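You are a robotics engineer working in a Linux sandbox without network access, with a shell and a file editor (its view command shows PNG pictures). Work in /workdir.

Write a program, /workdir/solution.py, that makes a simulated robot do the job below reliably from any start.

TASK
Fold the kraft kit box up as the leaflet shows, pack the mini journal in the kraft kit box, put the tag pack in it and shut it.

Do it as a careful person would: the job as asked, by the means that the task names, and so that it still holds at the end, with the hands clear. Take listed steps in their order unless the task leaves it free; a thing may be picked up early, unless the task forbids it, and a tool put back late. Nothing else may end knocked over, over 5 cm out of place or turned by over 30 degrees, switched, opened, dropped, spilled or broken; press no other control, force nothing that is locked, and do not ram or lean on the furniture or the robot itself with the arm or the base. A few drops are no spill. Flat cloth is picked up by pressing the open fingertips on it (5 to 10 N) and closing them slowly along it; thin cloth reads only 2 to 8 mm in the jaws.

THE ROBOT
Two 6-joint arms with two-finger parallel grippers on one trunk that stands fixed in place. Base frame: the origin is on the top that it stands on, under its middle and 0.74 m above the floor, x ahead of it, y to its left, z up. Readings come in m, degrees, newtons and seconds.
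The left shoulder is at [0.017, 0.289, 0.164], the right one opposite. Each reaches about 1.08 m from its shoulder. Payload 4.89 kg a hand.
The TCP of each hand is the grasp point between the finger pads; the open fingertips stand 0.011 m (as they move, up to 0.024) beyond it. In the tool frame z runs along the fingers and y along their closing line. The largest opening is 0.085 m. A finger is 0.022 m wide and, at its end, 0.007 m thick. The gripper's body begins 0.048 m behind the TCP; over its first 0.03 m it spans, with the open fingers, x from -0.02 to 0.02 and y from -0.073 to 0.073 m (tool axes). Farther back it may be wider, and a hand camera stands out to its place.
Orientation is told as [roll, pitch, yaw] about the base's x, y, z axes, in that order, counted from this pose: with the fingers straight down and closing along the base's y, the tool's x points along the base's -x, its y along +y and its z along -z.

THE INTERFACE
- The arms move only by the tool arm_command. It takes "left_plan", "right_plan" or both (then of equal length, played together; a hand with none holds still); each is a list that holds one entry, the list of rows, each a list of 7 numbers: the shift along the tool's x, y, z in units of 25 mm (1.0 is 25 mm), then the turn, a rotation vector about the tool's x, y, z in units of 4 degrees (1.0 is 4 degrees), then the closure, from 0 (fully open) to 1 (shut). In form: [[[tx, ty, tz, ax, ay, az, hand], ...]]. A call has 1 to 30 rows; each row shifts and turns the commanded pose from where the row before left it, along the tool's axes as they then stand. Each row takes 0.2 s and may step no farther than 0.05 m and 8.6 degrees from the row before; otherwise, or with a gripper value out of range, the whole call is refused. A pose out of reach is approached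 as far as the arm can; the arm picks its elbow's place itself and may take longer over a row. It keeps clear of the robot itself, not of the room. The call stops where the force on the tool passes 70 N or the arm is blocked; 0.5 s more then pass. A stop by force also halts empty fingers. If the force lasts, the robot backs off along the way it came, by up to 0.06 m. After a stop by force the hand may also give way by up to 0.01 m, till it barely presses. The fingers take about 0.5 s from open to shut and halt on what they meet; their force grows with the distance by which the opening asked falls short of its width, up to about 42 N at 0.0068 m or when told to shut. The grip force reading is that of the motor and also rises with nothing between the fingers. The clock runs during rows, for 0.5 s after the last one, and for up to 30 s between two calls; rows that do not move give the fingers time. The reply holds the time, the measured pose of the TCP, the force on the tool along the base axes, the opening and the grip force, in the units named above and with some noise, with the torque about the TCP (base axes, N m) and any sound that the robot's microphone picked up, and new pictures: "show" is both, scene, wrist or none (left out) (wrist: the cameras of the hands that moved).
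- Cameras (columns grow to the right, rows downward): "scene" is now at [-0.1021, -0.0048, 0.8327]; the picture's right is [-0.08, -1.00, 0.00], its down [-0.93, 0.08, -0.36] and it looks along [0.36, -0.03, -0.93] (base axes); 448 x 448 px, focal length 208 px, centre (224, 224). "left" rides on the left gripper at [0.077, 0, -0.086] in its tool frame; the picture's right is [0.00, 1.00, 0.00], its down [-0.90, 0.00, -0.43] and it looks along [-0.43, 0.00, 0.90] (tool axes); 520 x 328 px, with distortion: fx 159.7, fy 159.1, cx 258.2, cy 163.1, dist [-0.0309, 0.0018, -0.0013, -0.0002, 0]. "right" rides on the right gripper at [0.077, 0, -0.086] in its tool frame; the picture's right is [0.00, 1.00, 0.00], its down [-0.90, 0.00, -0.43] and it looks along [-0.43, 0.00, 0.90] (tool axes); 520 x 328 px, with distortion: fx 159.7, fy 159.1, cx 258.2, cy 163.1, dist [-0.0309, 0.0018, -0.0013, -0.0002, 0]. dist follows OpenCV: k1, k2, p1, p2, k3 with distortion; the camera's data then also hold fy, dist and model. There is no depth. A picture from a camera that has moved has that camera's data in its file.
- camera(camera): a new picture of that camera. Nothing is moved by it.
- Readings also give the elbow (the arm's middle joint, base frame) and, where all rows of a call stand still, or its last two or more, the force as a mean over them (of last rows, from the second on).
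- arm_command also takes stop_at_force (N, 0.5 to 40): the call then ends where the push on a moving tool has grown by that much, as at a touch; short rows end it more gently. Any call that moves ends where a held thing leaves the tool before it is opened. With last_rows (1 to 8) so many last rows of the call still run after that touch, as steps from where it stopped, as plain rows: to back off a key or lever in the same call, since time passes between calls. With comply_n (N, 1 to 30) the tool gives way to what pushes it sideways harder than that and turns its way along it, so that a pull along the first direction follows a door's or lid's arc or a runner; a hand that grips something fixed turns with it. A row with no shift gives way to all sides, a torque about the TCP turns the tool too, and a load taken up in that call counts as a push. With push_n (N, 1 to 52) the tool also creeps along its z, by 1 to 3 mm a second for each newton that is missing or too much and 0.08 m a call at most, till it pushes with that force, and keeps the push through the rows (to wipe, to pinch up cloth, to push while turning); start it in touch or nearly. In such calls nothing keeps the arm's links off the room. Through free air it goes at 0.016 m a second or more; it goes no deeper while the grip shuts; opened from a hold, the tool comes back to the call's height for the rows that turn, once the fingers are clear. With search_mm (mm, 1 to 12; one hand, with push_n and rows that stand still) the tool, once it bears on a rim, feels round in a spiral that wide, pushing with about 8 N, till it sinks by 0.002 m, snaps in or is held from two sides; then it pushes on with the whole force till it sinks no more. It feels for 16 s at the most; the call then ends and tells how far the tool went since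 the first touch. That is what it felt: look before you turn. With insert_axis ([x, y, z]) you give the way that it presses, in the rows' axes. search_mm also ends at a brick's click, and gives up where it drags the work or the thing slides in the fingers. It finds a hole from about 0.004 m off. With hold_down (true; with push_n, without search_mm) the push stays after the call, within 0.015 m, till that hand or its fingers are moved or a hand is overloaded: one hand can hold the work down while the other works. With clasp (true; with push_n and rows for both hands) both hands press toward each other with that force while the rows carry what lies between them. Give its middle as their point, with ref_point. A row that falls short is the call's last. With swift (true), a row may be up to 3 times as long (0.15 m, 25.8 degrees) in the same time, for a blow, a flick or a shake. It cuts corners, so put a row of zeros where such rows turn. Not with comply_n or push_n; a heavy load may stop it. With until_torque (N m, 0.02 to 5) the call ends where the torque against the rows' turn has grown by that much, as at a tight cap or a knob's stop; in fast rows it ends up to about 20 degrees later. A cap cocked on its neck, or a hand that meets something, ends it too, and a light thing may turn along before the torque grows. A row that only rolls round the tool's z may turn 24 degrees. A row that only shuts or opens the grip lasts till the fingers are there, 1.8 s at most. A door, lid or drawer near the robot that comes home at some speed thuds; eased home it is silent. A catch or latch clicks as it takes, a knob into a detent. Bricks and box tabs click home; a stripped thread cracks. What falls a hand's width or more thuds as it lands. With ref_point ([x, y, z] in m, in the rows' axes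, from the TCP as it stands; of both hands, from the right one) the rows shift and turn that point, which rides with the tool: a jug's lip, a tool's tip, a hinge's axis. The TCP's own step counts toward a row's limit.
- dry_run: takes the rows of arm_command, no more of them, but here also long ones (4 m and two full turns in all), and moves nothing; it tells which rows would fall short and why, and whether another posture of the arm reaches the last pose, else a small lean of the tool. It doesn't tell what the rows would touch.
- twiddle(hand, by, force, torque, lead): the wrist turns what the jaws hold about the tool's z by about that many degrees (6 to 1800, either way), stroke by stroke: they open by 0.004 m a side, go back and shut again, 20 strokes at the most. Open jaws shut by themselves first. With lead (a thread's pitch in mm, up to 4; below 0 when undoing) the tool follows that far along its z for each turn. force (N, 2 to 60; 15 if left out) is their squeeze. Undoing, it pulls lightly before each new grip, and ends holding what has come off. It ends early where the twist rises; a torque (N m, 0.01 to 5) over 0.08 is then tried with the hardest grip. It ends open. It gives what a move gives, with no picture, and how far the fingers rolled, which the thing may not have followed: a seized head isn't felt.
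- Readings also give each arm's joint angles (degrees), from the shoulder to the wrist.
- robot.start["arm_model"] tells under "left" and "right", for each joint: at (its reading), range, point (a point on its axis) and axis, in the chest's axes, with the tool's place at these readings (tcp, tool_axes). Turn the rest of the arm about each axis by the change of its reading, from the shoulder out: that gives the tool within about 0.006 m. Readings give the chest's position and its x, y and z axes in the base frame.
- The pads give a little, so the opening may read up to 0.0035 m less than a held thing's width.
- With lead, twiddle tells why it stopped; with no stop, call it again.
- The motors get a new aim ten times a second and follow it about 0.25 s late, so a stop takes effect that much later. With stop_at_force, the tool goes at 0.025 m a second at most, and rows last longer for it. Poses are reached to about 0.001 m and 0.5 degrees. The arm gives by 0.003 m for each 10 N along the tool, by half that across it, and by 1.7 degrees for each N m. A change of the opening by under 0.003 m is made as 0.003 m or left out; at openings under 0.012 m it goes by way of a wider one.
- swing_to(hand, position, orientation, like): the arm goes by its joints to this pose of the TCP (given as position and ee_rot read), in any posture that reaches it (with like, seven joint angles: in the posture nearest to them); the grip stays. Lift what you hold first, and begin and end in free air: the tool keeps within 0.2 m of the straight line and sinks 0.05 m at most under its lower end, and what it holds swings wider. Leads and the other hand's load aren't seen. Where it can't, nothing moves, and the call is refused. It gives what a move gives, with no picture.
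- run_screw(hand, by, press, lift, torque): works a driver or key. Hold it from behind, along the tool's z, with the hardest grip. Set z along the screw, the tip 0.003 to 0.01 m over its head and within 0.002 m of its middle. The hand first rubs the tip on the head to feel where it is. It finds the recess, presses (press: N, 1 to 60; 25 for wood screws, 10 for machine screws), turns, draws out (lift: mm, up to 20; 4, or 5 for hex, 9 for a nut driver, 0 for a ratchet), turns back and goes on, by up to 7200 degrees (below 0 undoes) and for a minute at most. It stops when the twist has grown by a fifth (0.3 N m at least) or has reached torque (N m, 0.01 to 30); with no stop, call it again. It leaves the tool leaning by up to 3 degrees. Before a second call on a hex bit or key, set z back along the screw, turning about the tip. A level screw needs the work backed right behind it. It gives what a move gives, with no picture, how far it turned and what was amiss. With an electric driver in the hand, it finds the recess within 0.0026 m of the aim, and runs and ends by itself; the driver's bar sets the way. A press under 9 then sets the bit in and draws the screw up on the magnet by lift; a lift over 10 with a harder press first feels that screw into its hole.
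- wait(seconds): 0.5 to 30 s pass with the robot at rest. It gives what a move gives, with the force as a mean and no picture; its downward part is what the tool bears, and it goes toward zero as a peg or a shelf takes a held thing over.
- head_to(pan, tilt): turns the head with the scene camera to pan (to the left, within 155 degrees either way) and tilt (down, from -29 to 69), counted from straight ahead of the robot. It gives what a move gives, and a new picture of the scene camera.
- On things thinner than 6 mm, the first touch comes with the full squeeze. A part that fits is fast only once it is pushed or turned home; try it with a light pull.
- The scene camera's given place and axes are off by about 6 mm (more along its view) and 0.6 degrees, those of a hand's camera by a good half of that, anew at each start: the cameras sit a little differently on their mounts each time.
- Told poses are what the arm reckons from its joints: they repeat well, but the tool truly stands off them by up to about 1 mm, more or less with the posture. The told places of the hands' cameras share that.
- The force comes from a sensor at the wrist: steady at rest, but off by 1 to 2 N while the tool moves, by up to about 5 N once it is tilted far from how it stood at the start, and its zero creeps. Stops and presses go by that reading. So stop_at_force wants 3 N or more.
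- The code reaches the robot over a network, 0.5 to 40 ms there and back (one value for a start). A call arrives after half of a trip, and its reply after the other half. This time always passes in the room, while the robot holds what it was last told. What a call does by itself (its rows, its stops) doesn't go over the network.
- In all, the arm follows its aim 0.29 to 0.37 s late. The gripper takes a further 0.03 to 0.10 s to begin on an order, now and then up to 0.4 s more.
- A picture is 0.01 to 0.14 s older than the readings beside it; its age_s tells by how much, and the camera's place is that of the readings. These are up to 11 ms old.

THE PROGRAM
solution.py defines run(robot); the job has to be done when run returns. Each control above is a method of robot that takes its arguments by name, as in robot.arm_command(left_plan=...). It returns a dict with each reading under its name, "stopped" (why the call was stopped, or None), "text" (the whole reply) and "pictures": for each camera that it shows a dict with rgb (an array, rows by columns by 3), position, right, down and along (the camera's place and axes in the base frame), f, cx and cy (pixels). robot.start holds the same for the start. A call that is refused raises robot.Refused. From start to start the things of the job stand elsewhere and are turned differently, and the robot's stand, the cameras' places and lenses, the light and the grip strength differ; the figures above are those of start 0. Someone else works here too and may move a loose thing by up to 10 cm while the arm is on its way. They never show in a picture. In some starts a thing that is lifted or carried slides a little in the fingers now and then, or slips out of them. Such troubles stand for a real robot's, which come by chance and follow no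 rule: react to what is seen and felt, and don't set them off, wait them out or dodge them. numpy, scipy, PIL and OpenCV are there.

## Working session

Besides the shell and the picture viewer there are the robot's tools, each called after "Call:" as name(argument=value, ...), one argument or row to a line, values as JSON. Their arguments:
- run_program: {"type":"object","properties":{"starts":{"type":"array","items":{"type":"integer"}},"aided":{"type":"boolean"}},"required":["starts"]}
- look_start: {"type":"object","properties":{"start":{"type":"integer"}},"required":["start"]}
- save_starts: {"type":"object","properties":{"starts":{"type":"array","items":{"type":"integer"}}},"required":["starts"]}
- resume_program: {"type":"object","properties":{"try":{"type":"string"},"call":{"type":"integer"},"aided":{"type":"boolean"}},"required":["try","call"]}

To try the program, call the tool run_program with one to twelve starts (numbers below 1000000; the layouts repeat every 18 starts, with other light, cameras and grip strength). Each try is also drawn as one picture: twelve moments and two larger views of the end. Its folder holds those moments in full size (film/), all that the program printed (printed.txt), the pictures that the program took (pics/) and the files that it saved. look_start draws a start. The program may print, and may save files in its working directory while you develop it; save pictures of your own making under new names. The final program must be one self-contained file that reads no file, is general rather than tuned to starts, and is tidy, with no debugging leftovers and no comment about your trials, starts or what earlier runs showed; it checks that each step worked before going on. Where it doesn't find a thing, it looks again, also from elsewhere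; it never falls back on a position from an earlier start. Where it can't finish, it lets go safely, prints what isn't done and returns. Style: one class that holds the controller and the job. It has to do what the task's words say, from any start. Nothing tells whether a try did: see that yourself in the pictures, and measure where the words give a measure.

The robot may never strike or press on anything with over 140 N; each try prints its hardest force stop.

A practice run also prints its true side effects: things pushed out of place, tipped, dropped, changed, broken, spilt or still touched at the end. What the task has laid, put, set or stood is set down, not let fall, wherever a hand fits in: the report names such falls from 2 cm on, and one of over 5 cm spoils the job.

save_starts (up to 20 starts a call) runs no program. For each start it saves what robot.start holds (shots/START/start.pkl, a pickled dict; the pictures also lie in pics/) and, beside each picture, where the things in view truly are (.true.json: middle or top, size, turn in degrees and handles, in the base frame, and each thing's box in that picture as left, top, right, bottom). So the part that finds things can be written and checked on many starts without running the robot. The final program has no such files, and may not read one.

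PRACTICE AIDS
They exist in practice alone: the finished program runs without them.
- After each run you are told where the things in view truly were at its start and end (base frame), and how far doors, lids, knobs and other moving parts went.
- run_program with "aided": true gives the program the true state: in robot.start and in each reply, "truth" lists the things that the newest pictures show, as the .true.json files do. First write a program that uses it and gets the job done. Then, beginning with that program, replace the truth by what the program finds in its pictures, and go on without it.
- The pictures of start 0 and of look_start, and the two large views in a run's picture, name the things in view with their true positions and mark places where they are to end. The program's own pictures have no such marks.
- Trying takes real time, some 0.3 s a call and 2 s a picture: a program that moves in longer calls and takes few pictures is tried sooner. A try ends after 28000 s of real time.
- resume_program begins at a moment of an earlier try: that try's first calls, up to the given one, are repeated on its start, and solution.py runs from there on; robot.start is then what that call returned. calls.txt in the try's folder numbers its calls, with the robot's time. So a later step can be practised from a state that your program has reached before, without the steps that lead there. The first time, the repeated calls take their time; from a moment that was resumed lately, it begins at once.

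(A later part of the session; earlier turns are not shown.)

Call:
run_program(
  starts=[1003,1010,1028,1045,1067,1086],
)

```text
start 1003: the program ran to its end; ended at 908 s after 407 calls; force stops 0; side effects: none; picture: runs/097_start1003/film.png
truly, at the start (base frame, m): kraft kit box middle [0.16, -0.04, 0.002], turned -103.0 degrees; mini journal middle [0.092, 0.245, 0.009], turned -176.0 degrees; kraft kit box inside top [0.162, -0.04, 0.003], turned -103.0 degrees; tag pack middle [0.095, -0.228, 0.008], turned -135.0 degrees; kit box leaflet middle [0.511, 0.061, 0.133], turned -78.0 degrees; kraft kit box left lid wing middle [0.352, 0.013, 0.002], turned to 0.0 degrees (shut 90.0, open 0.0); kraft kit box left back ear middle [0.27, 0.042, 0.002], turned to 0.0 degrees (shut 90.0, open 0.0); kraft kit box lid flap middle [0.404, -0.099, 0.002], turned to 0.0 degrees (shut 90.0, open 0.0); kraft kit box lid middle [0.327, -0.08, 0.002], turned to 0.0 degrees (shut 90.0, open 0.0); kraft kit box left side middle [0.185, 0.063, 0.002], turned to 0.0 degrees (shut 90.0, open 0.0); kraft kit box back wall middle [0.246, -0.061, 0.002], turned to -0.0 degrees (shut 90.0, open 0.0); kraft kit box right lid wing middle [0.307, -0.175, 0.002], turned to 0.0 degrees (shut 90.0, open 0.0); kraft kit box left front ear middle [0.097, 0.084, 0.002], turned to 0.0 degrees (shut 90.0, open 0.0)
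truly, at the end (base frame, m): kraft kit box inside top [0.278, -0.059, 0.003], turned 64.0 degrees; kraft kit box left side middle [0.242, -0.138, 0.021], turned to 89.3 degrees (shut 90.0, open 0.0); kraft kit box left lid wing middle [0.241, -0.129, 0.025], turned to 98.0 degrees (shut 90.0, open 0.0); kraft kit box wall top middle [0.339, -0.088, 0.04], turned to 92.3 degrees (shut 90.0, open 0.0); kraft kit box front wall middle [0.342, -0.089, 0.021], turned to 89.3 degrees (shut 90.0, open 0.0); kraft kit box lid flap middle [0.332, -0.085, 0.023], turned to 83.4 degrees (shut 90.0, open 0.0); kraft kit box inner wall middle [0.336, -0.087, 0.021], turned to 88.4 degrees (shut 90.0, open 0.0); kraft kit box lid middle [0.273, -0.056, 0.04], turned to 94.0 degrees (shut 90.0, open 0.0); kraft kit box right side middle [0.317, 0.019, 0.021], turned to 89.3 degrees (shut 90.0, open 0.0); kraft kit box right lid wing middle [0.31, 0.016, 0.025], turned to 94.4 degrees (shut 90.0, open 0.0); kit box leaflet middle [0.512, 0.061, 0.133], turned -78.0 degrees; kraft kit box back wall middle [0.217, -0.029, 0.021], turned to 86.8 degrees (shut 90.0, open 0.0)
truly, parts that move: kraft kit box left lid wing turns from 90 (shut) to 0 (open) degrees: 0 at the start, 0 to 167.9 on the way, 98 at the end; kraft kit box left back ear turns from 90 (shut) to 0 (open) degrees: 0 at the start, -46.4 to 150.7 on the way, 89.2 at the end; kraft kit box lid flap turns from 90 (shut) to 0 (open) degrees: 0 at the start, -1.3 to 99.9 on the way, 83.4 at the end; kraft kit box lid turns from 90 (shut) to 0 (open) degrees: 0 at the start, -0.2 to 94 on the way, 94 at the end; kraft kit box left side turns from 90 (shut) to 0 (open) degrees: 0 at the start, 0 to 150.9 on the way,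 89.3 at the end; kraft kit box back wall turns from 90 (shut) to 0 (open) degrees: -0 at the start, -0.8 to 90.7 on the way, 86.8 at the end; kraft kit box right lid wing turns from 90 (shut) to 0 (open) degrees: 0 at the start, -0.1 to 161.6 on the way, 94.4 at the end; kraft kit box left front ear turns from 90 (shut) to 0 (open) degrees: 0 at the start, -46.4 to 146 on the way, 89.5 at the end
The box is folded, packed and shut.

start 1010: the program ran to its end; ended at 829 s after 385 calls; force stops 0; side effects: none; picture: runs/097_start1010/film.png
truly, at the start (base frame, m): kraft kit box middle [0.195, 0.011, 0.002], turned 102.0 degrees; mini journal middle [0.194, -0.279, 0.009], turned 28.0 degrees; kraft kit box inside top [0.194, 0.011, 0.003], turned 102.0 degrees; tag pack middle [0.209, 0.187, 0.008], turned -54.0 degrees; kraft kit box inner wall middle [0.326, 0.04, 0.002], turned to 0.0 degrees (shut 90.0, open 0.0); kraft kit box right front ear middle [0.261, 0.134, 0.002], turned to 0.0 degrees (shut 90.0, open 0.0); kraft kit box wall top middle [0.305, 0.035, 0.002], turned to -0.0 degrees (shut 90.0, open 0.0); kraft kit box front wall middle [0.282, 0.03, 0.002], turned to -0.0 degrees (shut 90.0, open 0.0); kraft kit box left front ear middle [0.306, -0.073, 0.002], turned to 0.0 degrees (shut 90.0, open 0.0); kraft kit box right side middle [0.173, 0.115, 0.002], turned to 0.0 degrees (shut 90.0, open 0.0)
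truly, at the end (base frame, m): kraft kit box inside top [0.277, -0.058, 0.003], turned 65.0 degrees; kraft kit box left side middle [0.243, -0.137, 0.021], turned to 89.5 degrees (shut 90.0, open 0.0); kraft kit box left lid wing middle [0.241, -0.129, 0.025], turned to 97.8 degrees (shut 90.0, open 0.0); kraft kit box wall top middle [0.339, -0.086, 0.04], turned to 93.4 degrees (shut 90.0, open 0.0); kraft kit box front wall middle [0.342, -0.087, 0.021], turned to 89.3 degrees (shut 90.0, open 0.0); kraft kit box lid flap middle [0.332, -0.083, 0.023], turned to 83.3 degrees (shut 90.0, open 0.0); kraft kit box inner wall middle [0.336, -0.084, 0.021], turned to 87.3 degrees (shut 90.0, open 0.0); kraft kit box lid middle [0.273, -0.055, 0.039], turned to 94.1 degrees (shut 90.0, open 0.0); kraft kit box right side middle [0.315, 0.021, 0.021], turned to 89.5 degrees (shut 90.0, open 0.0); kraft kit box right lid wing middle [0.308, 0.017, 0.025], turned to 96.8 degrees (shut 90.0, open 0.0); kraft kit box back wall middle [0.215, -0.029, 0.021], turned to 86.8 degrees (shut 90.0, open 0.0); pink t-shirt middle [0.162, 0.625, 0.023], its own corners (two of the hem, then the upper outer ends) [[0.107, 0.673, 0.035], [0.258, 0.675, 0.002], [0.176, 0.529, 0.001], [0.088, 0.656, 0.027]], the middle of its top edge [0.096, 0.67, 0.002], 25% lying open
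truly, parts that move: kraft kit box inner wall turns from 90 (shut) to 0 (open) degrees: 0 at the start, -0.1 to 106.9 on the way, 87.3 at the end; kraft kit box right front ear turns from 90 (shut) to 0 (open) degrees: 0 at the start, -56.2 to 147.1 on the way, 89.5 at the end; kraft kit box wall top turns from 90 (shut) to 0 (open) degrees: -0 at the start, -0 to 98.6 on the way, 93.4 at the end; kraft kit box front wall turns from 90 (shut) to 0 (open) degrees: -0 at the start, -0 to 90.7 on the way, 89.3 at the end; kraft kit box left front ear turns from 90 (shut) to 0 (open) degrees: 0 at the start, -40.1 to 147.7 on the way, 89.5 at the end; kraft kit box right side turns from 90 (shut) to 0 (open) degrees: 0 at the start, 0 to 153.6 on the way, 89.5 at the end; kraft kit box left side turns from 90 (shut) to 0 (open) degrees: 0 at the start, 0 to 149.3 on the way, 89.5 at the end; kraft kit box left back ear turns from 90 (shut) to 0 (open) degrees: 0 at the start, -40.1 to 152 on the way, 89.2 at the end
The box is folded, packed and shut.

start 1028: the program ran to its end; ended at 825 s after 384 calls; force stops 0; side effects: none; picture: runs/097_start1028/film.png
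truly, at the start (base frame, m): kraft kit box middle [0.195, 0.011, 0.002], turned 102.0 degrees; mini journal middle [0.194, -0.279, 0.009], turned 28.0 degrees; kraft kit box inside top [0.194, 0.011, 0.003], turned 102.0 degrees; tag pack middle [0.209, 0.187, 0.008], turned -54.0 degrees; kraft kit box left front ear middle [0.306, -0.073, 0.002], turned to 0.0 degrees (shut 90.0, open 0.0)
truly, at the end (base frame, m): kraft kit box inside top [0.276, -0.058, 0.003], turned 65.0 degrees; kraft kit box left side middle [0.241, -0.137, 0.021], turned to 89.5 degrees (shut 90.0, open 0.0); kraft kit box left lid wing middle [0.24, -0.129, 0.025], turned to 98.3 degrees (shut 90.0, open 0.0); kraft kit box wall top middle [0.338, -0.086, 0.04], turned to 93.6 degrees (shut 90.0, open 0.0); kraft kit box front wall middle [0.341, -0.088, 0.021], turned to 89.2 degrees (shut 90.0, open 0.0); kraft kit box lid flap middle [0.33, -0.083, 0.023], turned to 84.5 degrees (shut 90.0, open 0.0); kraft kit box inner wall middle [0.334, -0.085, 0.021], turned to 86.0 degrees (shut 90.0, open 0.0); kraft kit box lid middle [0.271, -0.056, 0.039], turned to 94.1 degrees (shut 90.0, open 0.0); kraft kit box right side middle [0.314, 0.02, 0.021], turned to 89.5 degrees (shut 90.0, open 0.0); kraft kit box right lid wing middle [0.307, 0.017, 0.025], turned to 95.4 degrees (shut 90.0, open 0.0); kraft kit box back wall middle [0.214, -0.029, 0.021], turned to 86.8 degrees (shut 90.0, open 0.0); pink t-shirt middle [0.162, 0.625, 0.023], its own corners (two of the hem, then the upper outer ends) [[0.107, 0.673, 0.035], [0.258, 0.675, 0.002], [0.176, 0.529, 0.001], [0.088, 0.656, 0.027]], the middle of its top edge [0.096, 0.67, 0.002], 25% lying open
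truly, parts that move: kraft kit box left front ear turns from 90 (shut) to 0 (open) degrees: 0 at the start, -49.9 to 146.7 on the way, 89.5 at the end; kraft kit box right front ear turns from 90 (shut) to 0 (open) degrees: 0 at the start, -49.5 to 147.1 on the way, 89.5 at the end; kraft kit box left side turns from 90 (shut) to 0 (open) degrees: 0 at the start, 0 to 151.8 on the way, 89.5 at the end; kraft kit box right side turns from 90 (shut) to 0 (open) degrees: 0 at the start, 0 to 151.7 on the way, 89.5 at the end; kraft kit box left back ear turns from 90 (shut) to 0 (open) degrees: 0 at the start, -49.8 to 150.1 on the way, 89.2 at the end; kraft kit box front wall turns from 90 (shut) to 0 (open) degrees: -0 at the start, -0 to 90.7 on the way, 89.2 at the end; kraft kit box wall top turns from 90 (shut) to 0 (open) degrees: -0 at the start, -0.1 to 98.5 on the way, 93.6 at the end; kraft kit box inner wall turns from 90 (shut) to 0 (open) degrees: 0 at the start, -0.1 to 101 on the way, 86 at the end
The box is folded, packed and shut.

start 1045: the program ran to its end; ended at 845 s after 393 calls; force stops 0; side effects: none; picture: runs/097_start1045/film.png
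truly, at the start (base frame, m): kraft kit box middle [0.205, -0.09, 0.002], turned 79.0 degrees; mini journal middle [0.207, -0.297, 0.009], turned 15.0 degrees; kraft kit box inside top [0.203, -0.089, 0.003], turned 79.0 degrees; tag pack middle [0.263, 0.183, 0.008], turned 38.0 degrees; kraft kit box right front ear middle [0.313, -0.002, 0.002], turned to 0.0 degrees (shut 90.0, open 0.0); kraft kit box inner wall middle [0.337, -0.115, 0.002], turned to 0.0 degrees (shut 90.0, open 0.0); kraft kit box wall top middle [0.315, -0.11, 0.002], turned to -0.0 degrees (shut 90.0, open 0.0); kraft kit box front wall middle [0.292, -0.106, 0.002], turned to -0.0 degrees (shut 90.0, open 0.0); kraft kit box right side middle [0.225, 0.015, 0.002], turned to 0.0 degrees (shut 90.0, open 0.0); kraft kit box left front ear middle [0.274, -0.21, 0.002], turned to 0.0 degrees (shut 90.0, open 0.0); kraft kit box right back ear middle [0.138, 0.031, 0.002], turned to 0.0 degrees (shut 90.0, open 0.0); kraft kit box left side middle [0.185, -0.194, 0.002], turned to 0.0 degrees (shut 90.0, open 0.0); kraft kit box back wall middle [0.118, -0.073, 0.002], turned to -0.0 degrees (shut 90.0, open 0.0)
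truly, at the end (base frame, m): kraft kit box inside top [0.276, -0.058, 0.003], turned 65.0 degrees; kraft kit box left side middle [0.241, -0.137, 0.021], turned to 89.7 degrees (shut 90.0, open 0.0); kraft kit box left lid wing middle [0.24, -0.129, 0.025], turned to 98.2 degrees (shut 90.0, open 0.0); kraft kit box wall top middle [0.338, -0.086, 0.04], turned to 94.9 degrees (shut 90.0, open 0.0); kraft kit box front wall middle [0.341, -0.088, 0.021], turned to 89.4 degrees (shut 90.0, open 0.0); kraft kit box lid flap middle [0.331, -0.083, 0.023], turned to 83.5 degrees (shut 90.0, open 0.0); kraft kit box inner wall middle [0.335, -0.085, 0.021], turned to 85.7 degrees (shut 90.0, open 0.0); kraft kit box lid middle [0.271, -0.056, 0.04], turned to 94.0 degrees (shut 90.0, open 0.0); kraft kit box right side middle [0.314, 0.02, 0.021], turned to 89.7 degrees (shut 90.0, open 0.0); kraft kit box right lid wing middle [0.307, 0.017, 0.025], turned to 96.0 degrees (shut 90.0, open 0.0); kraft kit box back wall middle [0.214, -0.029, 0.021], turned to 86.8 degrees (shut 90.0, open 0.0); pink t-shirt middle [0.212, 0.625, 0.023], its own corners (two of the hem, then the upper outer ends) [[0.157, 0.673, 0.035], [0.308, 0.675, 0.002], [0.226, 0.529, 0.001], [0.138, 0.656, 0.027]], the middle of its top edge [0.146, 0.67, 0.002], 25% lying open
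truly, parts that move: kraft kit box right front ear turns from 90 (shut) to 0 (open) degrees: 0 at the start, -50.2 to 146.5 on the way, 89.5 at the end; kraft kit box inner wall turns from 90 (shut) to 0 (open) degrees: 0 at the start, -0.3 to 101.1 on the way, 85.7 at the end; kraft kit box wall top turns from 90 (shut) to 0 (open) degrees: -0 at the start, -0.2 to 98.5 on the way, 94.9 at the end; kraft kit box front wall turns from 90 (shut) to 0 (open) degrees: -0 at the start, -0 to 90.7 on the way, 89.4 at the end; kraft kit box right side turns from 90 (shut) to 0 (open) degrees: 0 at the start, 0 to 151.9 on the way, 89.7 at the end; kraft kit box left front ear turns from 90 (shut) to 0 (open) degrees: 0 at the start, -48.1 to 147.8 on the way, 89.5 at the end; kraft kit box right back ear turns from 90 (shut) to 0 (open) degrees: 0 at the start, -50.2 to 151 on the way, 89.3 at the end; kraft kit box left side turns from 90 (shut) to 0 (open) degrees: 0 at the start, 0 to 151.3 on the way, 89.7 at the end
The box is folded, packed and shut.

start 1067: the program ran to its end; ended at 894 s after 408 calls; force stops 0; side effects: none; picture: runs/097_start1067/film.png
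truly, at the start (base frame, m): kraft kit box middle [0.182, -0.083, 0.002], turned 81.0 degrees; mini journal middle [0.188, -0.261, 0.009], turned -142.0 degrees; kraft kit box inside top [0.18, -0.083, 0.003], turned 81.0 degrees; tag pack middle [0.16, 0.242, 0.008], turned -107.0 degrees; kraft kit box right front ear middle [0.288, 0.007, 0.002], turned to 0.0 degrees (shut 90.0, open 0.0); kraft kit box inner wall middle [0.314, -0.105, 0.002], turned to 0.0 degrees (shut 90.0, open 0.0)
truly, at the end (base frame, m): kraft kit box inside top [0.277, -0.06, 0.003], turned 65.0 degrees; kraft kit box left side middle [0.241, -0.139, 0.021], turned to 89.2 degrees (shut 90.0, open 0.0); kraft kit box left lid wing middle [0.24, -0.131, 0.025], turned to 97.5 degrees (shut 90.0, open 0.0); kraft kit box wall top middle [0.338, -0.089, 0.041], turned to 90.5 degrees (shut 90.0, open 0.0); kraft kit box front wall middle [0.341, -0.09, 0.021], turned to 89.3 degrees (shut 90.0, open 0.0); kraft kit box inner wall middle [0.335, -0.087, 0.021], turned to 90.2 degrees (shut 90.0, open 0.0); kraft kit box lid flap middle [0.331, -0.085, 0.023], turned to 83.1 degrees (shut 90.0, open 0.0); kraft kit box lid middle [0.272, -0.058, 0.039], turned to 94.3 degrees (shut 90.0, open 0.0); kraft kit box right side middle [0.315, 0.018, 0.021], turned to 89.2 degrees (shut 90.0, open 0.0); kraft kit box right lid wing middle [0.308, 0.014, 0.025], turned to 95.6 degrees (shut 90.0, open 0.0); kraft kit box back wall middle [0.215, -0.031, 0.021], turned to 86.8 degrees (shut 90.0, open 0.0)
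truly, parts that move: kraft kit box right front ear turns from 90 (shut) to 0 (open) degrees: 0 at the start, -47.2 to 147.6 on the way, 89.5 at the end; kraft kit box inner wall turns from 90 (shut) to 0 (open) degrees: 0 at the start, -0.1 to 110.1 on the way, 90.2 at the end; kraft kit box left front ear turns from 90 (shut) to 0 (open) degrees: 0 at the start, -46.5 to 145.3 on the way, 89.5 at the end; kraft kit box front wall turns from 90 (shut) to 0 (open) degrees: -0 at the start, -0 to 90.7 on the way, 89.3 at the end; kraft kit box wall top turns from 90 (shut) to 0 (open) degrees: -0 at the start, -0.1 to 98.5 on the way, 90.5 at the end; kraft kit box left side turns from 90 (shut) to 0 (open) degrees: 0 at the start, 0 to 150.9 on the way, 89.2 at the end; kraft kit box right side turns from 90 (shut) to 0 (open) degrees: 0 at the start, 0 to 151.1 on the way, 89.2 at the end; kraft kit box left back ear turns from 90 (shut) to 0 (open) degrees: 0 at the start, -46.5 to 149.4 on the way, 89.2 at the end
Trying to put the tag pack in: stopped in row 9 (left hand): the held thing left the tool; the commanded pose is now the measured one.
The box is folded, packed and shut.

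start 1086: the program ran to its end; ended at 815 s after 383 calls; force stops 0; side effects: none; picture: runs/097_start1086/film.png
truly, at the start (base frame, m): kraft kit box middle [0.154, 0.056, 0.002], turned 87.0 degrees; mini journal middle [0.196, -0.229, 0.009], turned -4.0 degrees; kraft kit box inside top [0.153, 0.056, 0.003], turned 87.0 degrees; tag pack middle [0.223, 0.228, 0.008], turned 120.0 degrees; kraft kit box inner wall middle [0.288, 0.05, 0.002], turned to 0.0 degrees (shut 90.0, open 0.0); kraft kit box left front ear middle [0.239, -0.054, 0.002], turned to 0.0 degrees (shut 90.0, open 0.0); kraft kit box wall top middle [0.266, 0.051, 0.002], turned to -0.0 degrees (shut 90.0, open 0.0)
truly, at the end (base frame, m): kraft kit box inside top [0.279, -0.058, 0.003], turned 65.0 degrees; kraft kit box left side middle [0.243, -0.137, 0.021], turned to 89.7 degrees (shut 90.0, open 0.0); kraft kit box left lid wing middle [0.242, -0.13, 0.025], turned to 95.1 degrees (shut 90.0, open 0.0); kraft kit box wall top middle [0.34, -0.087, 0.04], turned to 94.9 degrees (shut 90.0, open 0.0); kraft kit box front wall middle [0.343, -0.088, 0.021], turned to 89.3 degrees (shut 90.0, open 0.0); kraft kit box lid flap middle [0.333, -0.084, 0.023], turned to 84.5 degrees (shut 90.0, open 0.0); kraft kit box inner wall middle [0.337, -0.085, 0.021], turned to 84.7 degrees (shut 90.0, open 0.0); kraft kit box lid middle [0.274, -0.056, 0.04], turned to 94.0 degrees (shut 90.0, open 0.0); kraft kit box right side middle [0.317, 0.019, 0.021], turned to 89.7 degrees (shut 90.0, open 0.0); kraft kit box right lid wing middle [0.31, 0.016, 0.025], turned to 95.9 degrees (shut 90.0, open 0.0); kraft kit box back wall middle [0.217, -0.029,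 0.021], turned to 86.8 degrees (shut 90.0, open 0.0)
truly, parts that move: kraft kit box inner wall turns from 90 (shut) to 0 (open) degrees: 0 at the start, 0 to 108.2 on the way, 84.7 at the end; kraft kit box left front ear turns from 90 (shut) to 0 (open) degrees: 0 at the start, -46.5 to 147.1 on the way, 89.5 at the end; kraft kit box wall top turns from 90 (shut) to 0 (open) degrees: -0 at the start, -0 to 98.6 on the way, 94.9 at the end; kraft kit box right front ear turns from 90 (shut) to 0 (open) degrees: 0 at the start, -51.4 to 144.9 on the way, 89.5 at the end; kraft kit box right side turns from 90 (shut) to 0 (open) degrees: 0 at the start, 0 to 152.2 on the way, 89.7 at the end; kraft kit box front wall turns from 90 (shut) to 0 (open) degrees: -0 at the start, -0.1 to 90.7 on the way, 89.3 at the end; kraft kit box left side turns from 90 (shut) to 0 (open) degrees: 0 at the start, 0 to 150.9 on the way, 89.7 at the end; kraft kit box right back ear turns from 90 (shut) to 0 (open) degrees: 0 at the start, -51.3 to 152.3 on the way, 89.2 at the end
The box is folded, packed and shut.
```

```bash
cd /workdir; cat > dev/mont.py <<'E'
import sys,glob,os
from PIL import Image,ImageDraw
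runs=[d for r in sys.argv[1:] for d in sorted(glob.glob(f'/workdir/runs/{r}_*'))]
W=Image.new('RGB',(4*390,(len(runs)+1)//2*300))
for i,d in enumerate(runs):
    L=sorted(glob.glob(d+'/pics/*_left.png'),key=lambda f:int(os.path.basename(f).split('_')[0]))
    for j,f in enumerate((L[-3],L[-1])):
        im=Image.open(f).convert('RGB').crop((130,20,390,220)).resize((390,300),Image.LANCZOS)
        ImageDraw.Draw(im).text((4,4),d.split('start')[-1]+' '+os.path.basename(f),fill=(255,0,0))
        W.paste(im,((i%2*2+j)*390,i//2*300))
W.save('/workdir/z.png')
E
python3 dev/mont.py 097; cat runs/097_start1067/printed.txt
```

```text
Trying to put the tag pack in: stopped in row 9 (left hand): the held thing left the tool; the commanded pose is now the measured one.
The box is folded, packed and shut.
```

View /workdir/z.png

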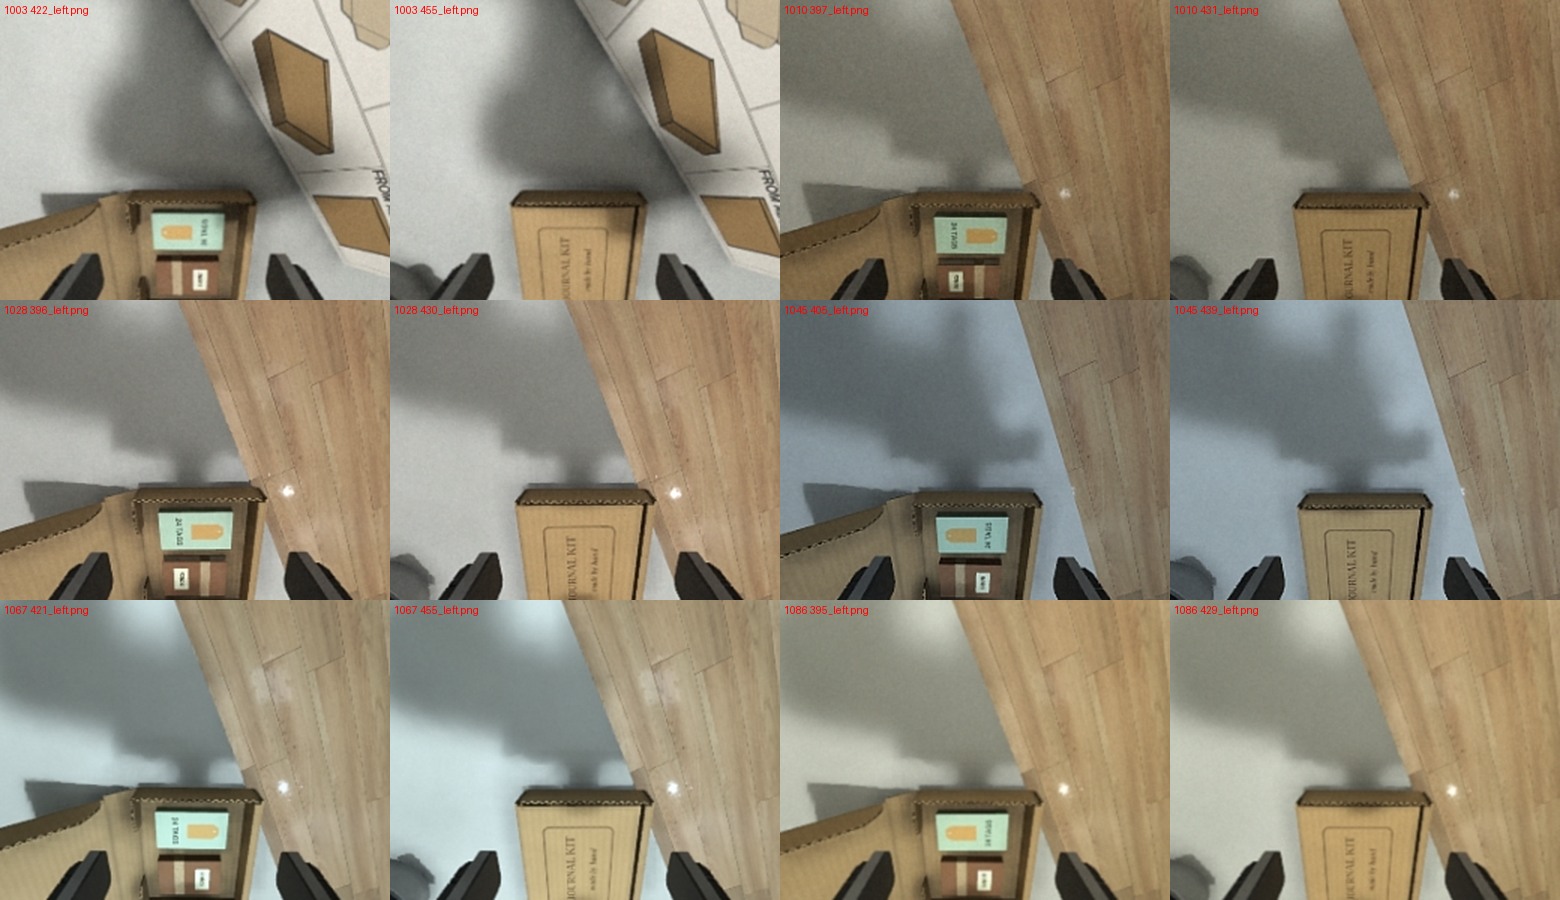

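Call:
run_program(
  starts=[1101,1120,1141,1163,1184,1205],
)

```text
start 1101: the program ran to its end; ended at 833 s after 383 calls; force stops 0; side effects: none; picture: runs/098_start1101/film.png
truly, at the start (base frame, m): kraft kit box middle [0.17, 0.016, 0.002], turned 104.0 degrees; mini journal middle [0.142, -0.239, 0.009], turned 120.0 degrees; kraft kit box inside top [0.168, 0.015, 0.003], turned 104.0 degrees; tag pack middle [0.228, 0.21, 0.008], turned -49.0 degrees; kraft kit box left front ear middle [0.282, -0.065, 0.002], turned to 0.0 degrees (shut 90.0, open 0.0); kraft kit box inner wall middle [0.3, 0.048, 0.002], turned to 0.0 degrees (shut 90.0, open 0.0); kraft kit box right front ear middle [0.231, 0.14, 0.002], turned to 0.0 degrees (shut 90.0, open 0.0); kraft kit box wall top middle [0.278, 0.043, 0.002], turned to -0.0 degrees (shut 90.0, open 0.0)
truly, at the end (base frame, m): kraft kit box inside top [0.279, -0.057, 0.003], turned 65.0 degrees; kraft kit box left side middle [0.244, -0.136, 0.021], turned to 89.1 degrees (shut 90.0, open 0.0); kraft kit box left lid wing middle [0.242, -0.129, 0.025], turned to 96.2 degrees (shut 90.0, open 0.0); kraft kit box wall top middle [0.34, -0.086, 0.041], turned to 88.4 degrees (shut 90.0, open 0.0); kraft kit box front wall middle [0.343, -0.087, 0.021], turned to 89.3 degrees (shut 90.0, open 0.0); kraft kit box lid flap middle [0.333, -0.082, 0.023], turned to 83.5 degrees (shut 90.0, open 0.0); kraft kit box inner wall middle [0.337, -0.084, 0.022], turned to 92.2 degrees (shut 90.0, open 0.0); kraft kit box lid middle [0.274, -0.055, 0.04], turned to 94.0 degrees (shut 90.0, open 0.0); kraft kit box right side middle [0.317, 0.021, 0.021], turned to 89.1 degrees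 (shut 90.0, open 0.0); kraft kit box right lid wing middle [0.31, 0.017, 0.025], turned to 97.4 degrees (shut 90.0, open 0.0); kraft kit box back wall middle [0.217, -0.028, 0.021], turned to 86.8 degrees (shut 90.0, open 0.0)
truly, parts that move: kraft kit box left front ear turns from 90 (shut) to 0 (open) degrees: 0 at the start, -47.4 to 148 on the way, 89.5 at the end; kraft kit box inner wall turns from 90 (shut) to 0 (open) degrees: 0 at the start, 0 to 117.4 on the way, 92.2 at the end; kraft kit box right front ear turns from 90 (shut) to 0 (open) degrees: 0 at the start, -48.9 to 146.2 on the way, 89.5 at the end; kraft kit box wall top turns from 90 (shut) to 0 (open) degrees: -0 at the start, -0 to 98.5 on the way, 88.4 at the end; kraft kit box left side turns from 90 (shut) to 0 (open) degrees: 0 at the start, 0 to 151.2 on the way, 89.1 at the end; kraft kit box right side turns from 90 (shut) to 0 (open) degrees: 0 at the start, 0 to 151.5 on the way, 89.1 at the end; kraft kit box front wall turns from 90 (shut) to 0 (open) degrees: -0 at the start, -0 to 90.7 on the way, 89.3 at the end; kraft kit box left back ear turns from 90 (shut) to 0 (open) degrees: 0 at the start, -47.4 to 150.7 on the way, 89.2 at the end
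The box is folded, packed and shut.

start 1120: the program ran to its end; ended at 845 s after 386 calls; force stops 0; side effects: none; picture: runs/098_start1120/film.png
truly, at the start (base frame, m): kraft kit box middle [0.199, -0.034, 0.002], turned 126.0 degrees; mini journal middle [0.116, -0.285, 0.009], turned -95.0 degrees; kraft kit box inside top [0.198, -0.035, 0.003], turned 126.0 degrees; tag pack middle [0.19, 0.202, 0.008], turned 126.0 degrees; kraft kit box inner wall middle [0.307, 0.045, 0.002], turned to 0.0 degrees (shut 90.0, open 0.0); kraft kit box left front ear middle [0.334, -0.066, 0.002], turned to -0.0 degrees (shut 90.0, open 0.0); kraft kit box wall top middle [0.289, 0.032, 0.002], turned to 0.0 degrees (shut 90.0, open 0.0); kraft kit box front wall middle [0.271, 0.018, 0.002], turned to -0.0 degrees (shut 90.0, open 0.0)
truly, at the end (base frame, m): kraft kit box inside top [0.276, -0.059, 0.003], turned 65.0 degrees; kraft kit box left side middle [0.241, -0.138, 0.021], turned to 89.7 degrees (shut 90.0, open 0.0); kraft kit box left lid wing middle [0.239, -0.13, 0.025], turned to 97.1 degrees (shut 90.0, open 0.0); kraft kit box wall top middle [0.337, -0.087, 0.04], turned to 95.0 degrees (shut 90.0, open 0.0); kraft kit box front wall middle [0.34, -0.089, 0.021], turned to 89.3 degrees (shut 90.0, open 0.0); kraft kit box inner wall middle [0.334, -0.086, 0.021], turned to 85.5 degrees (shut 90.0, open 0.0); kraft kit box lid flap middle [0.33, -0.084, 0.023], turned to 83.2 degrees (shut 90.0, open 0.0); kraft kit box lid middle [0.271, -0.056, 0.039], turned to 94.3 degrees (shut 90.0, open 0.0); kraft kit box right side middle [0.314, 0.019, 0.021], turned to 89.7 degrees (shut 90.0, open 0.0); kraft kit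 box right lid wing middle [0.307, 0.015, 0.025], turned to 96.1 degrees (shut 90.0, open 0.0); kraft kit box back wall middle [0.214, -0.03, 0.021], turned to 86.9 degrees (shut 90.0, open 0.0)
truly, parts that move: kraft kit box inner wall turns from 90 (shut) to 0 (open) degrees: 0 at the start, 0 to 108.3 on the way, 85.5 at the end; kraft kit box left front ear turns from 90 (shut) to 0 (open) degrees: -0 at the start, -53.4 to 147.3 on the way, 89.5 at the end; kraft kit box wall top turns from 90 (shut) to 0 (open) degrees: 0 at the start, -0.1 to 98.5 on the way, 95 at the end; kraft kit box front wall turns from 90 (shut) to 0 (open) degrees: -0 at the start, -0 to 90.7 on the way, 89.3 at the end; kraft kit box left side turns from 90 (shut) to 0 (open) degrees: 0 at the start, 0 to 152.8 on the way, 89.7 at the end; kraft kit box left back ear turns from 90 (shut) to 0 (open) degrees: 0 at the start, -53.3 to 150.7 on the way, 89.3 at the end; kraft kit box right front ear turns from 90 (shut) to 0 (open) degrees: 0 at the start, -49.2 to 145.8 on the way, 89.5 at the end; kraft kit box back wall turns from 90 (shut) to 0 (open) degrees: -0 at the start, -0.6 to 90.6 on the way, 86.9 at the end
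The box is folded, packed and shut.

start 1141: the program ran to its end; ended at 854 s after 394 calls; force stops 0; side effects: none; picture: runs/098_start1141/film.png
truly, at the start (base frame, m): kraft kit box middle [0.22, 0.011, 0.002], turned 118.0 degrees; mini journal middle [0.211, -0.243, 0.009], turned 47.0 degrees; kraft kit box inside top [0.218, 0.01, 0.003], turned 118.0 degrees; tag pack middle [0.138, 0.236, 0.008], turned 101.0 degrees; kraft kit box left front ear middle [0.349, -0.041, 0.002], turned to 0.0 degrees (shut 90.0, open 0.0); kraft kit box left side middle [0.269, -0.083, 0.002], turned to 0.0 degrees (shut 90.0, open 0.0); kraft kit box inner wall middle [0.338, 0.073, 0.002], turned to 0.0 degrees (shut 90.0, open 0.0); kraft kit box wall top middle [0.319, 0.063, 0.002], turned to -0.0 degrees (shut 90.0, open 0.0); kraft kit box front wall middle [0.298, 0.052, 0.002], turned to -0.0 degrees (shut 90.0, open 0.0); kraft kit box left back ear middle [0.191, -0.124, 0.002], turned to 0.0 degrees (shut 90.0, open 0.0)
truly, at the end (base frame, m): kraft kit box inside top [0.276, -0.057, 0.003], turned 65.0 degrees; kraft kit box left side middle [0.241, -0.136, 0.021], turned to 89.2 degrees (shut 90.0, open 0.0); kraft kit box left lid wing middle [0.239, -0.128, 0.025], turned to 98.2 degrees (shut 90.0, open 0.0); kraft kit box wall top middle [0.337, -0.085, 0.041], turned to 90.5 degrees (shut 90.0, open 0.0); kraft kit box front wall middle [0.34, -0.087, 0.021], turned to 89.3 degrees (shut 90.0, open 0.0); kraft kit box inner wall middle [0.334, -0.084, 0.021], turned to 90.2 degrees (shut 90.0, open 0.0); kraft kit box lid flap middle [0.33, -0.082, 0.023], turned to 83.2 degrees (shut 90.0, open 0.0); kraft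 kit box lid middle [0.271, -0.055, 0.039], turned to 94.2 degrees (shut 90.0, open 0.0); kraft kit box right side middle [0.314, 0.021, 0.021], turned to 89.2 degrees (shut 90.0, open 0.0); kraft kit box right lid wing middle [0.306, 0.017, 0.025], turned to 96.4 degrees (shut 90.0, open 0.0); kraft kit box back wall middle [0.213, -0.028, 0.021], turned to 86.8 degrees (shut 90.0, open 0.0)
truly, parts that move: kraft kit box left front ear turns from 90 (shut) to 0 (open) degrees: 0 at the start, -48.4 to 147 on the way, 89.5 at the end; kraft kit box left side turns from 90 (shut) to 0 (open) degrees: 0 at the start, 0 to 151.4 on the way, 89.2 at the end; kraft kit box inner wall turns from 90 (shut) to 0 (open) degrees: 0 at the start, -0.1 to 128 on the way, 90.2 at the end; kraft kit box wall top turns from 90 (shut) to 0 (open) degrees: -0 at the start, -0.1 to 98.6 on the way, 90.5 at the end; kraft kit box front wall turns from 90 (shut) to 0 (open) degrees: -0 at the start, -0 to 90.7 on the way, 89.3 at the end; kraft kit box left back ear turns from 90 (shut) to 0 (open) degrees: 0 at the start, -48.4 to 150.2 on the way, 89.2 at the end; kraft kit box right front ear turns from 90 (shut) to 0 (open) degrees: 0 at the start, -51.8 to 146.2 on the way, 89.5 at the end; kraft kit box right side turns from 90 (shut) to 0 (open) degrees: 0 at the start, 0 to 152.4 on the way, 89.2 at the end
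The box is folded, packed and shut.

start 1163: the program ran to its end; ended at 845 s after 386 calls; force stops 0; side effects: none; picture: runs/098_start1163/film.png
truly, at the start (base frame, m): kraft kit box middle [0.159, -0.093, 0.002], turned 89.0 degrees; mini journal middle [0.2, -0.277, 0.009], turned 4.0 degrees; kraft kit box inside top [0.157, -0.093, 0.003], turned 89.0 degrees; tag pack middle [0.154, 0.208, 0.008], turned 146.0 degrees; kraft kit box inner wall middle [0.293, -0.096, 0.002], turned to 0.0 degrees (shut 90.0, open 0.0); kraft kit box wall top middle [0.27, -0.095, 0.002], turned to -0.0 degrees (shut 90.0, open 0.0); kraft kit box right front ear middle [0.251, 0.011, 0.002], turned to 0.0 degrees (shut 90.0, open 0.0)
truly, at the end (base frame, m): kraft kit box inside top [0.276, -0.058, 0.003], turned 65.0 degrees; kraft kit box left side middle [0.24, -0.137, 0.021], turned to 89.4 degrees (shut 90.0, open 0.0); kraft kit box left lid wing middle [0.239, -0.129, 0.025], turned to 95.6 degrees (shut 90.0, open 0.0); kraft kit box wall top middle [0.337, -0.086, 0.04], turned to 93.1 degrees (shut 90.0, open 0.0); kraft kit box front wall middle [0.34, -0.088, 0.021], turned to 89.3 degrees (shut 90.0, open 0.0); kraft kit box inner wall middle [0.334, -0.085, 0.021], turned to 87.4 degrees (shut 90.0, open 0.0); kraft kit box lid flap middle [0.33, -0.083, 0.022], turned to 83.2 degrees (shut 90.0, open 0.0); kraft kit box lid middle [0.271, -0.055, 0.039], turned to 94.4 degrees (shut 90.0, open 0.0); kraft kit box right side middle [0.314, 0.02, 0.021], turned to 89.4 degrees (shut 90.0, open 0.0); kraft kit box right lid wing middle [0.307, 0.017, 0.025], turned to 96.0 degrees (shut 90.0, open 0.0); kraft kit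 box back wall middle [0.213, -0.029, 0.021], turned to 86.9 degrees (shut 90.0, open 0.0)
truly, parts that move: kraft kit box inner wall turns from 90 (shut) to 0 (open) degrees: 0 at the start, -0.1 to 107.2 on the way, 87.4 at the end; kraft kit box wall top turns from 90 (shut) to 0 (open) degrees: -0 at the start, -0 to 98.5 on the way, 93.1 at the end; kraft kit box right front ear turns from 90 (shut) to 0 (open) degrees: 0 at the start, -50.3 to 145.3 on the way, 89.5 at the end; kraft kit box left front ear turns from 90 (shut) to 0 (open) degrees: 0 at the start, -47.4 to 148.7 on the way, 89.5 at the end; kraft kit box front wall turns from 90 (shut) to 0 (open) degrees: -0 at the start, -0 to 90.7 on the way, 89.3 at the end; kraft kit box left side turns from 90 (shut) to 0 (open) degrees: 0 at the start, 0 to 151.2 on the way, 89.4 at the end; kraft kit box right side turns from 90 (shut) to 0 (open) degrees: 0 at the start, 0 to 151.9 on the way, 89.4 at the end; kraft kit box left back ear turns from 90 (shut) to 0 (open) degrees: 0 at the start, -47.4 to 149.8 on the way, 89.2 at the end
The box is folded, packed and shut.

start 1184: the program ran to its end; ended at 841 s after 392 calls; force stops 0; side effects: none; picture: runs/098_start1184/film.png
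truly, at the start (base frame, m): kraft kit box middle [0.177, 0.122, 0.002], turned 69.0 degrees; mini journal middle [0.155, -0.162, 0.009], turned -60.0 degrees; kraft kit box inside top [0.175, 0.122, 0.003], turned 69.0 degrees; tag pack middle [0.179, 0.311, 0.008], turned -112.0 degrees; pink t-shirt middle [0.162, 0.775, 0.023], its own corners (two of the hem, then the upper outer ends) [[0.107, 0.823, 0.035], [0.258, 0.825, 0.002], [0.176, 0.679, 0.001], [0.088, 0.806, 0.027]], the middle of its top edge [0.096, 0.82, 0.002], 25% lying open; kraft kit box inner wall middle [0.302, 0.074, 0.002], turned to 0.0 degrees (shut 90.0, open 0.0); kraft kit box wall top middle [0.281, 0.082, 0.002], turned to -0.0 degrees (shut 90.0, open 0.0); kraft kit box front wall middle [0.26, 0.09, 0.002], turned to -0.0 degrees (shut 90.0, open 0.0); kraft kit box right front ear middle [0.298, 0.189, 0.002], turned to 0.0 degrees (shut 90.0, open 0.0); kraft kit box left front ear middle [0.223, -0.009, 0.002], turned to 0.0 degrees (shut 90.0, open 0.0); kraft kit box right side middle [0.215, 0.221, 0.002], turned to 0.0 degrees (shut 90.0, open 0.0); kraft kit box left side middle [0.139, 0.022, 0.002], turned to 0.0 degrees (shut 90.0, open 0.0); kraft kit box back wall middle [0.094, 0.153, 0.002], turned to -0.0 degrees (shut 90.0, open 0.0)
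truly, at the end (base frame, m): kraft kit box inside top [0.277, -0.056, 0.003], turned 65.0 degrees; kraft kit box left side middle [0.241, -0.135, 0.021], turned to 89.4 degrees (shut 90.0, open 0.0); kraft kit box left lid wing middle [0.24, -0.127, 0.025], turned to 97.9 degrees (shut 90.0, open 0.0); kraft kit box wall top middle [0.338, -0.084, 0.04], turned to 93.4 degrees (shut 90.0, open 0.0); kraft kit box front wall middle [0.341, -0.086, 0.021], turned to 89.3 degrees (shut 90.0, open 0.0); kraft kit box lid flap middle [0.331, -0.081, 0.023], turned to 83.3 degrees (shut 90.0, open 0.0); kraft kit box inner wall middle [0.335, -0.083, 0.021], turned to 87.3 degrees (shut 90.0, open 0.0); kraft kit box lid middle [0.272, -0.053, 0.039], turned to 94.2 degrees (shut 90.0, open 0.0); kraft kit box right side middle [0.315, 0.022, 0.021], turned to 89.4 degrees (shut 90.0, open 0.0); kraft kit box right lid wing middle [0.308, 0.019, 0.025], turned to 95.7 degrees (shut 90.0, open 0.0); kraft kit box back wall middle [0.215, -0.026, 0.021], turned to 86.8 degrees (shut 90.0, open 0.0)
truly, parts that move: kraft kit box inner wall turns from 90 (shut) to 0 (open) degrees: 0 at the start, -0.1 to 106.5 on the way, 87.3 at the end; kraft kit box wall top turns from 90 (shut) to 0 (open) degrees: -0 at the start, -0 to 98.5 on the way, 93.4 at the end; kraft kit box front wall turns from 90 (shut) to 0 (open) degrees: -0 at the start, -0 to 90.7 on the way, 89.3 at the end; kraft kit box right front ear turns from 90 (shut) to 0 (open) degrees: 0 at the start, -48.6 to 146.3 on the way, 89.5 at the end; kraft kit box left front ear turns from 90 (shut) to 0 (open) degrees: 0 at the start, -45.7 to 147.5 on the way, 89.5 at the end; kraft kit box right side turns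 from 90 (shut) to 0 (open) degrees: 0 at the start, 0 to 151.5 on the way, 89.4 at the end; kraft kit box left side turns from 90 (shut) to 0 (open) degrees: 0 at the start, 0 to 150.7 on the way, 89.4 at the end; kraft kit box back wall turns from 90 (shut) to 0 (open) degrees: -0 at the start, -0.7 to 90.7 on the way, 86.8 at the end
The box is folded, packed and shut.

start 1205: the program ran to its end; ended at 856 s after 394 calls; force stops 0; side effects: none; picture: runs/098_start1205/film.png
truly, at the start (base frame, m): kraft kit box middle [0.216, 0.104, 0.002], turned 97.0 degrees; mini journal middle [0.204, -0.131, 0.009], turned -179.0 degrees; kraft kit box inside top [0.215, 0.104, 0.003], turned 97.0 degrees; tag pack middle [0.238, 0.294, 0.008], turned -111.0 degrees; kraft kit box left front ear middle [0.318, 0.009, 0.002], turned to 0.0 degrees (shut 90.0, open 0.0); kraft kit box inner wall middle [0.35, 0.119, 0.002], turned to 0.0 degrees (shut 90.0, open 0.0); kraft kit box wall top middle [0.327, 0.117, 0.002], turned to -0.0 degrees (shut 90.0, open 0.0); kraft kit box front wall middle [0.305, 0.114, 0.002], turned to -0.0 degrees (shut 90.0, open 0.0); kraft kit box left side middle [0.229, -0.001, 0.002], turned to 0.0 degrees (shut 90.0, open 0.0); kraft kit box right front ear middle [0.294, 0.22, 0.002], turned to 0.0 degrees (shut 90.0, open 0.0); kraft kit box left back ear middle [0.141, -0.011, 0.002], turned to 0.0 degrees (shut 90.0, open 0.0); kraft kit box right side middle [0.204, 0.21, 0.002], turned to 0.0 degrees (shut 90.0, open 0.0); kraft kit box back wall middle [0.128, 0.094, 0.002], turned to -0.0 degrees (shut 90.0, open 0.0)
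truly, at the end (base frame, m): kraft kit box inside top [0.278, -0.057, 0.003], turned 65.0 degrees; kraft kit box left side middle [0.243, -0.136, 0.021], turned to 89.7 degrees (shut 90.0, open 0.0); kraft kit box left lid wing middle [0.241, -0.129, 0.025], turned to 96.0 degrees (shut 90.0, open 0.0); kraft kit box wall top middle [0.34, -0.086, 0.04], turned to 95.2 degrees (shut 90.0, open 0.0); kraft kit box front wall middle [0.343, -0.087, 0.021], turned to 89.3 degrees (shut 90.0, open 0.0); kraft kit box lid flap middle [0.332, -0.083, 0.023], turned to 83.3 degrees (shut 90.0, open 0.0); kraft kit box inner wall middle [0.337, -0.084, 0.021], turned to 85.5 degrees (shut 90.0, open 0.0); kraft kit box lid middle [0.273, -0.055, 0.039], turned to 94.1 degrees (shut 90.0, open 0.0); kraft kit box right side middle [0.316, 0.021, 0.021], turned to 89.7 degrees (shut 90.0, open 0.0); kraft kit box right lid wing middle [0.309, 0.017, 0.025], turned to 96.3 degrees (shut 90.0, open 0.0); kraft kit box back wall middle [0.216, -0.028, 0.021], turned to 86.8 degrees (shut 90.0, open 0.0)
truly, parts that move: kraft kit box left front ear turns from 90 (shut) to 0 (open) degrees: 0 at the start, -50.9 to 148.4 on the way, 89.5 at the end; kraft kit box inner wall turns from 90 (shut) to 0 (open) degrees: 0 at the start, -0.1 to 107 on the way, 85.5 at the end; kraft kit box wall top turns from 90 (shut) to 0 (open) degrees: -0 at the start, -0.1 to 98.6 on the way, 95.2 at the end; kraft kit box front wall turns from 90 (shut) to 0 (open) degrees: -0 at the start, -0 to 90.7 on the way, 89.3 at the end; kraft kit box left side turns from 90 (shut) to 0 (open) degrees: 0 at the start, 0 to 152.1 on the way, 89.7 at the end; kraft kit box right front ear turns from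 90 (shut) to 0 (open) degrees: 0 at the start, -51.4 to 147.8 on the way, 89.5 at the end; kraft kit box left back ear turns from 90 (shut) to 0 (open) degrees: 0 at the start, -50.8 to 151 on the way, 89.2 at the end; kraft kit box right side turns from 90 (shut) to 0 (open) degrees: 0 at the start, 0 to 152.2 on the way, 89.7 at the end
The box is folded, packed and shut.
```

```bash
cd /workdir; python3 dev/mont.py 098; md5sum solution.py
```

```text
52fcc42873eeb54cae213139cd69e264  solution.py
```

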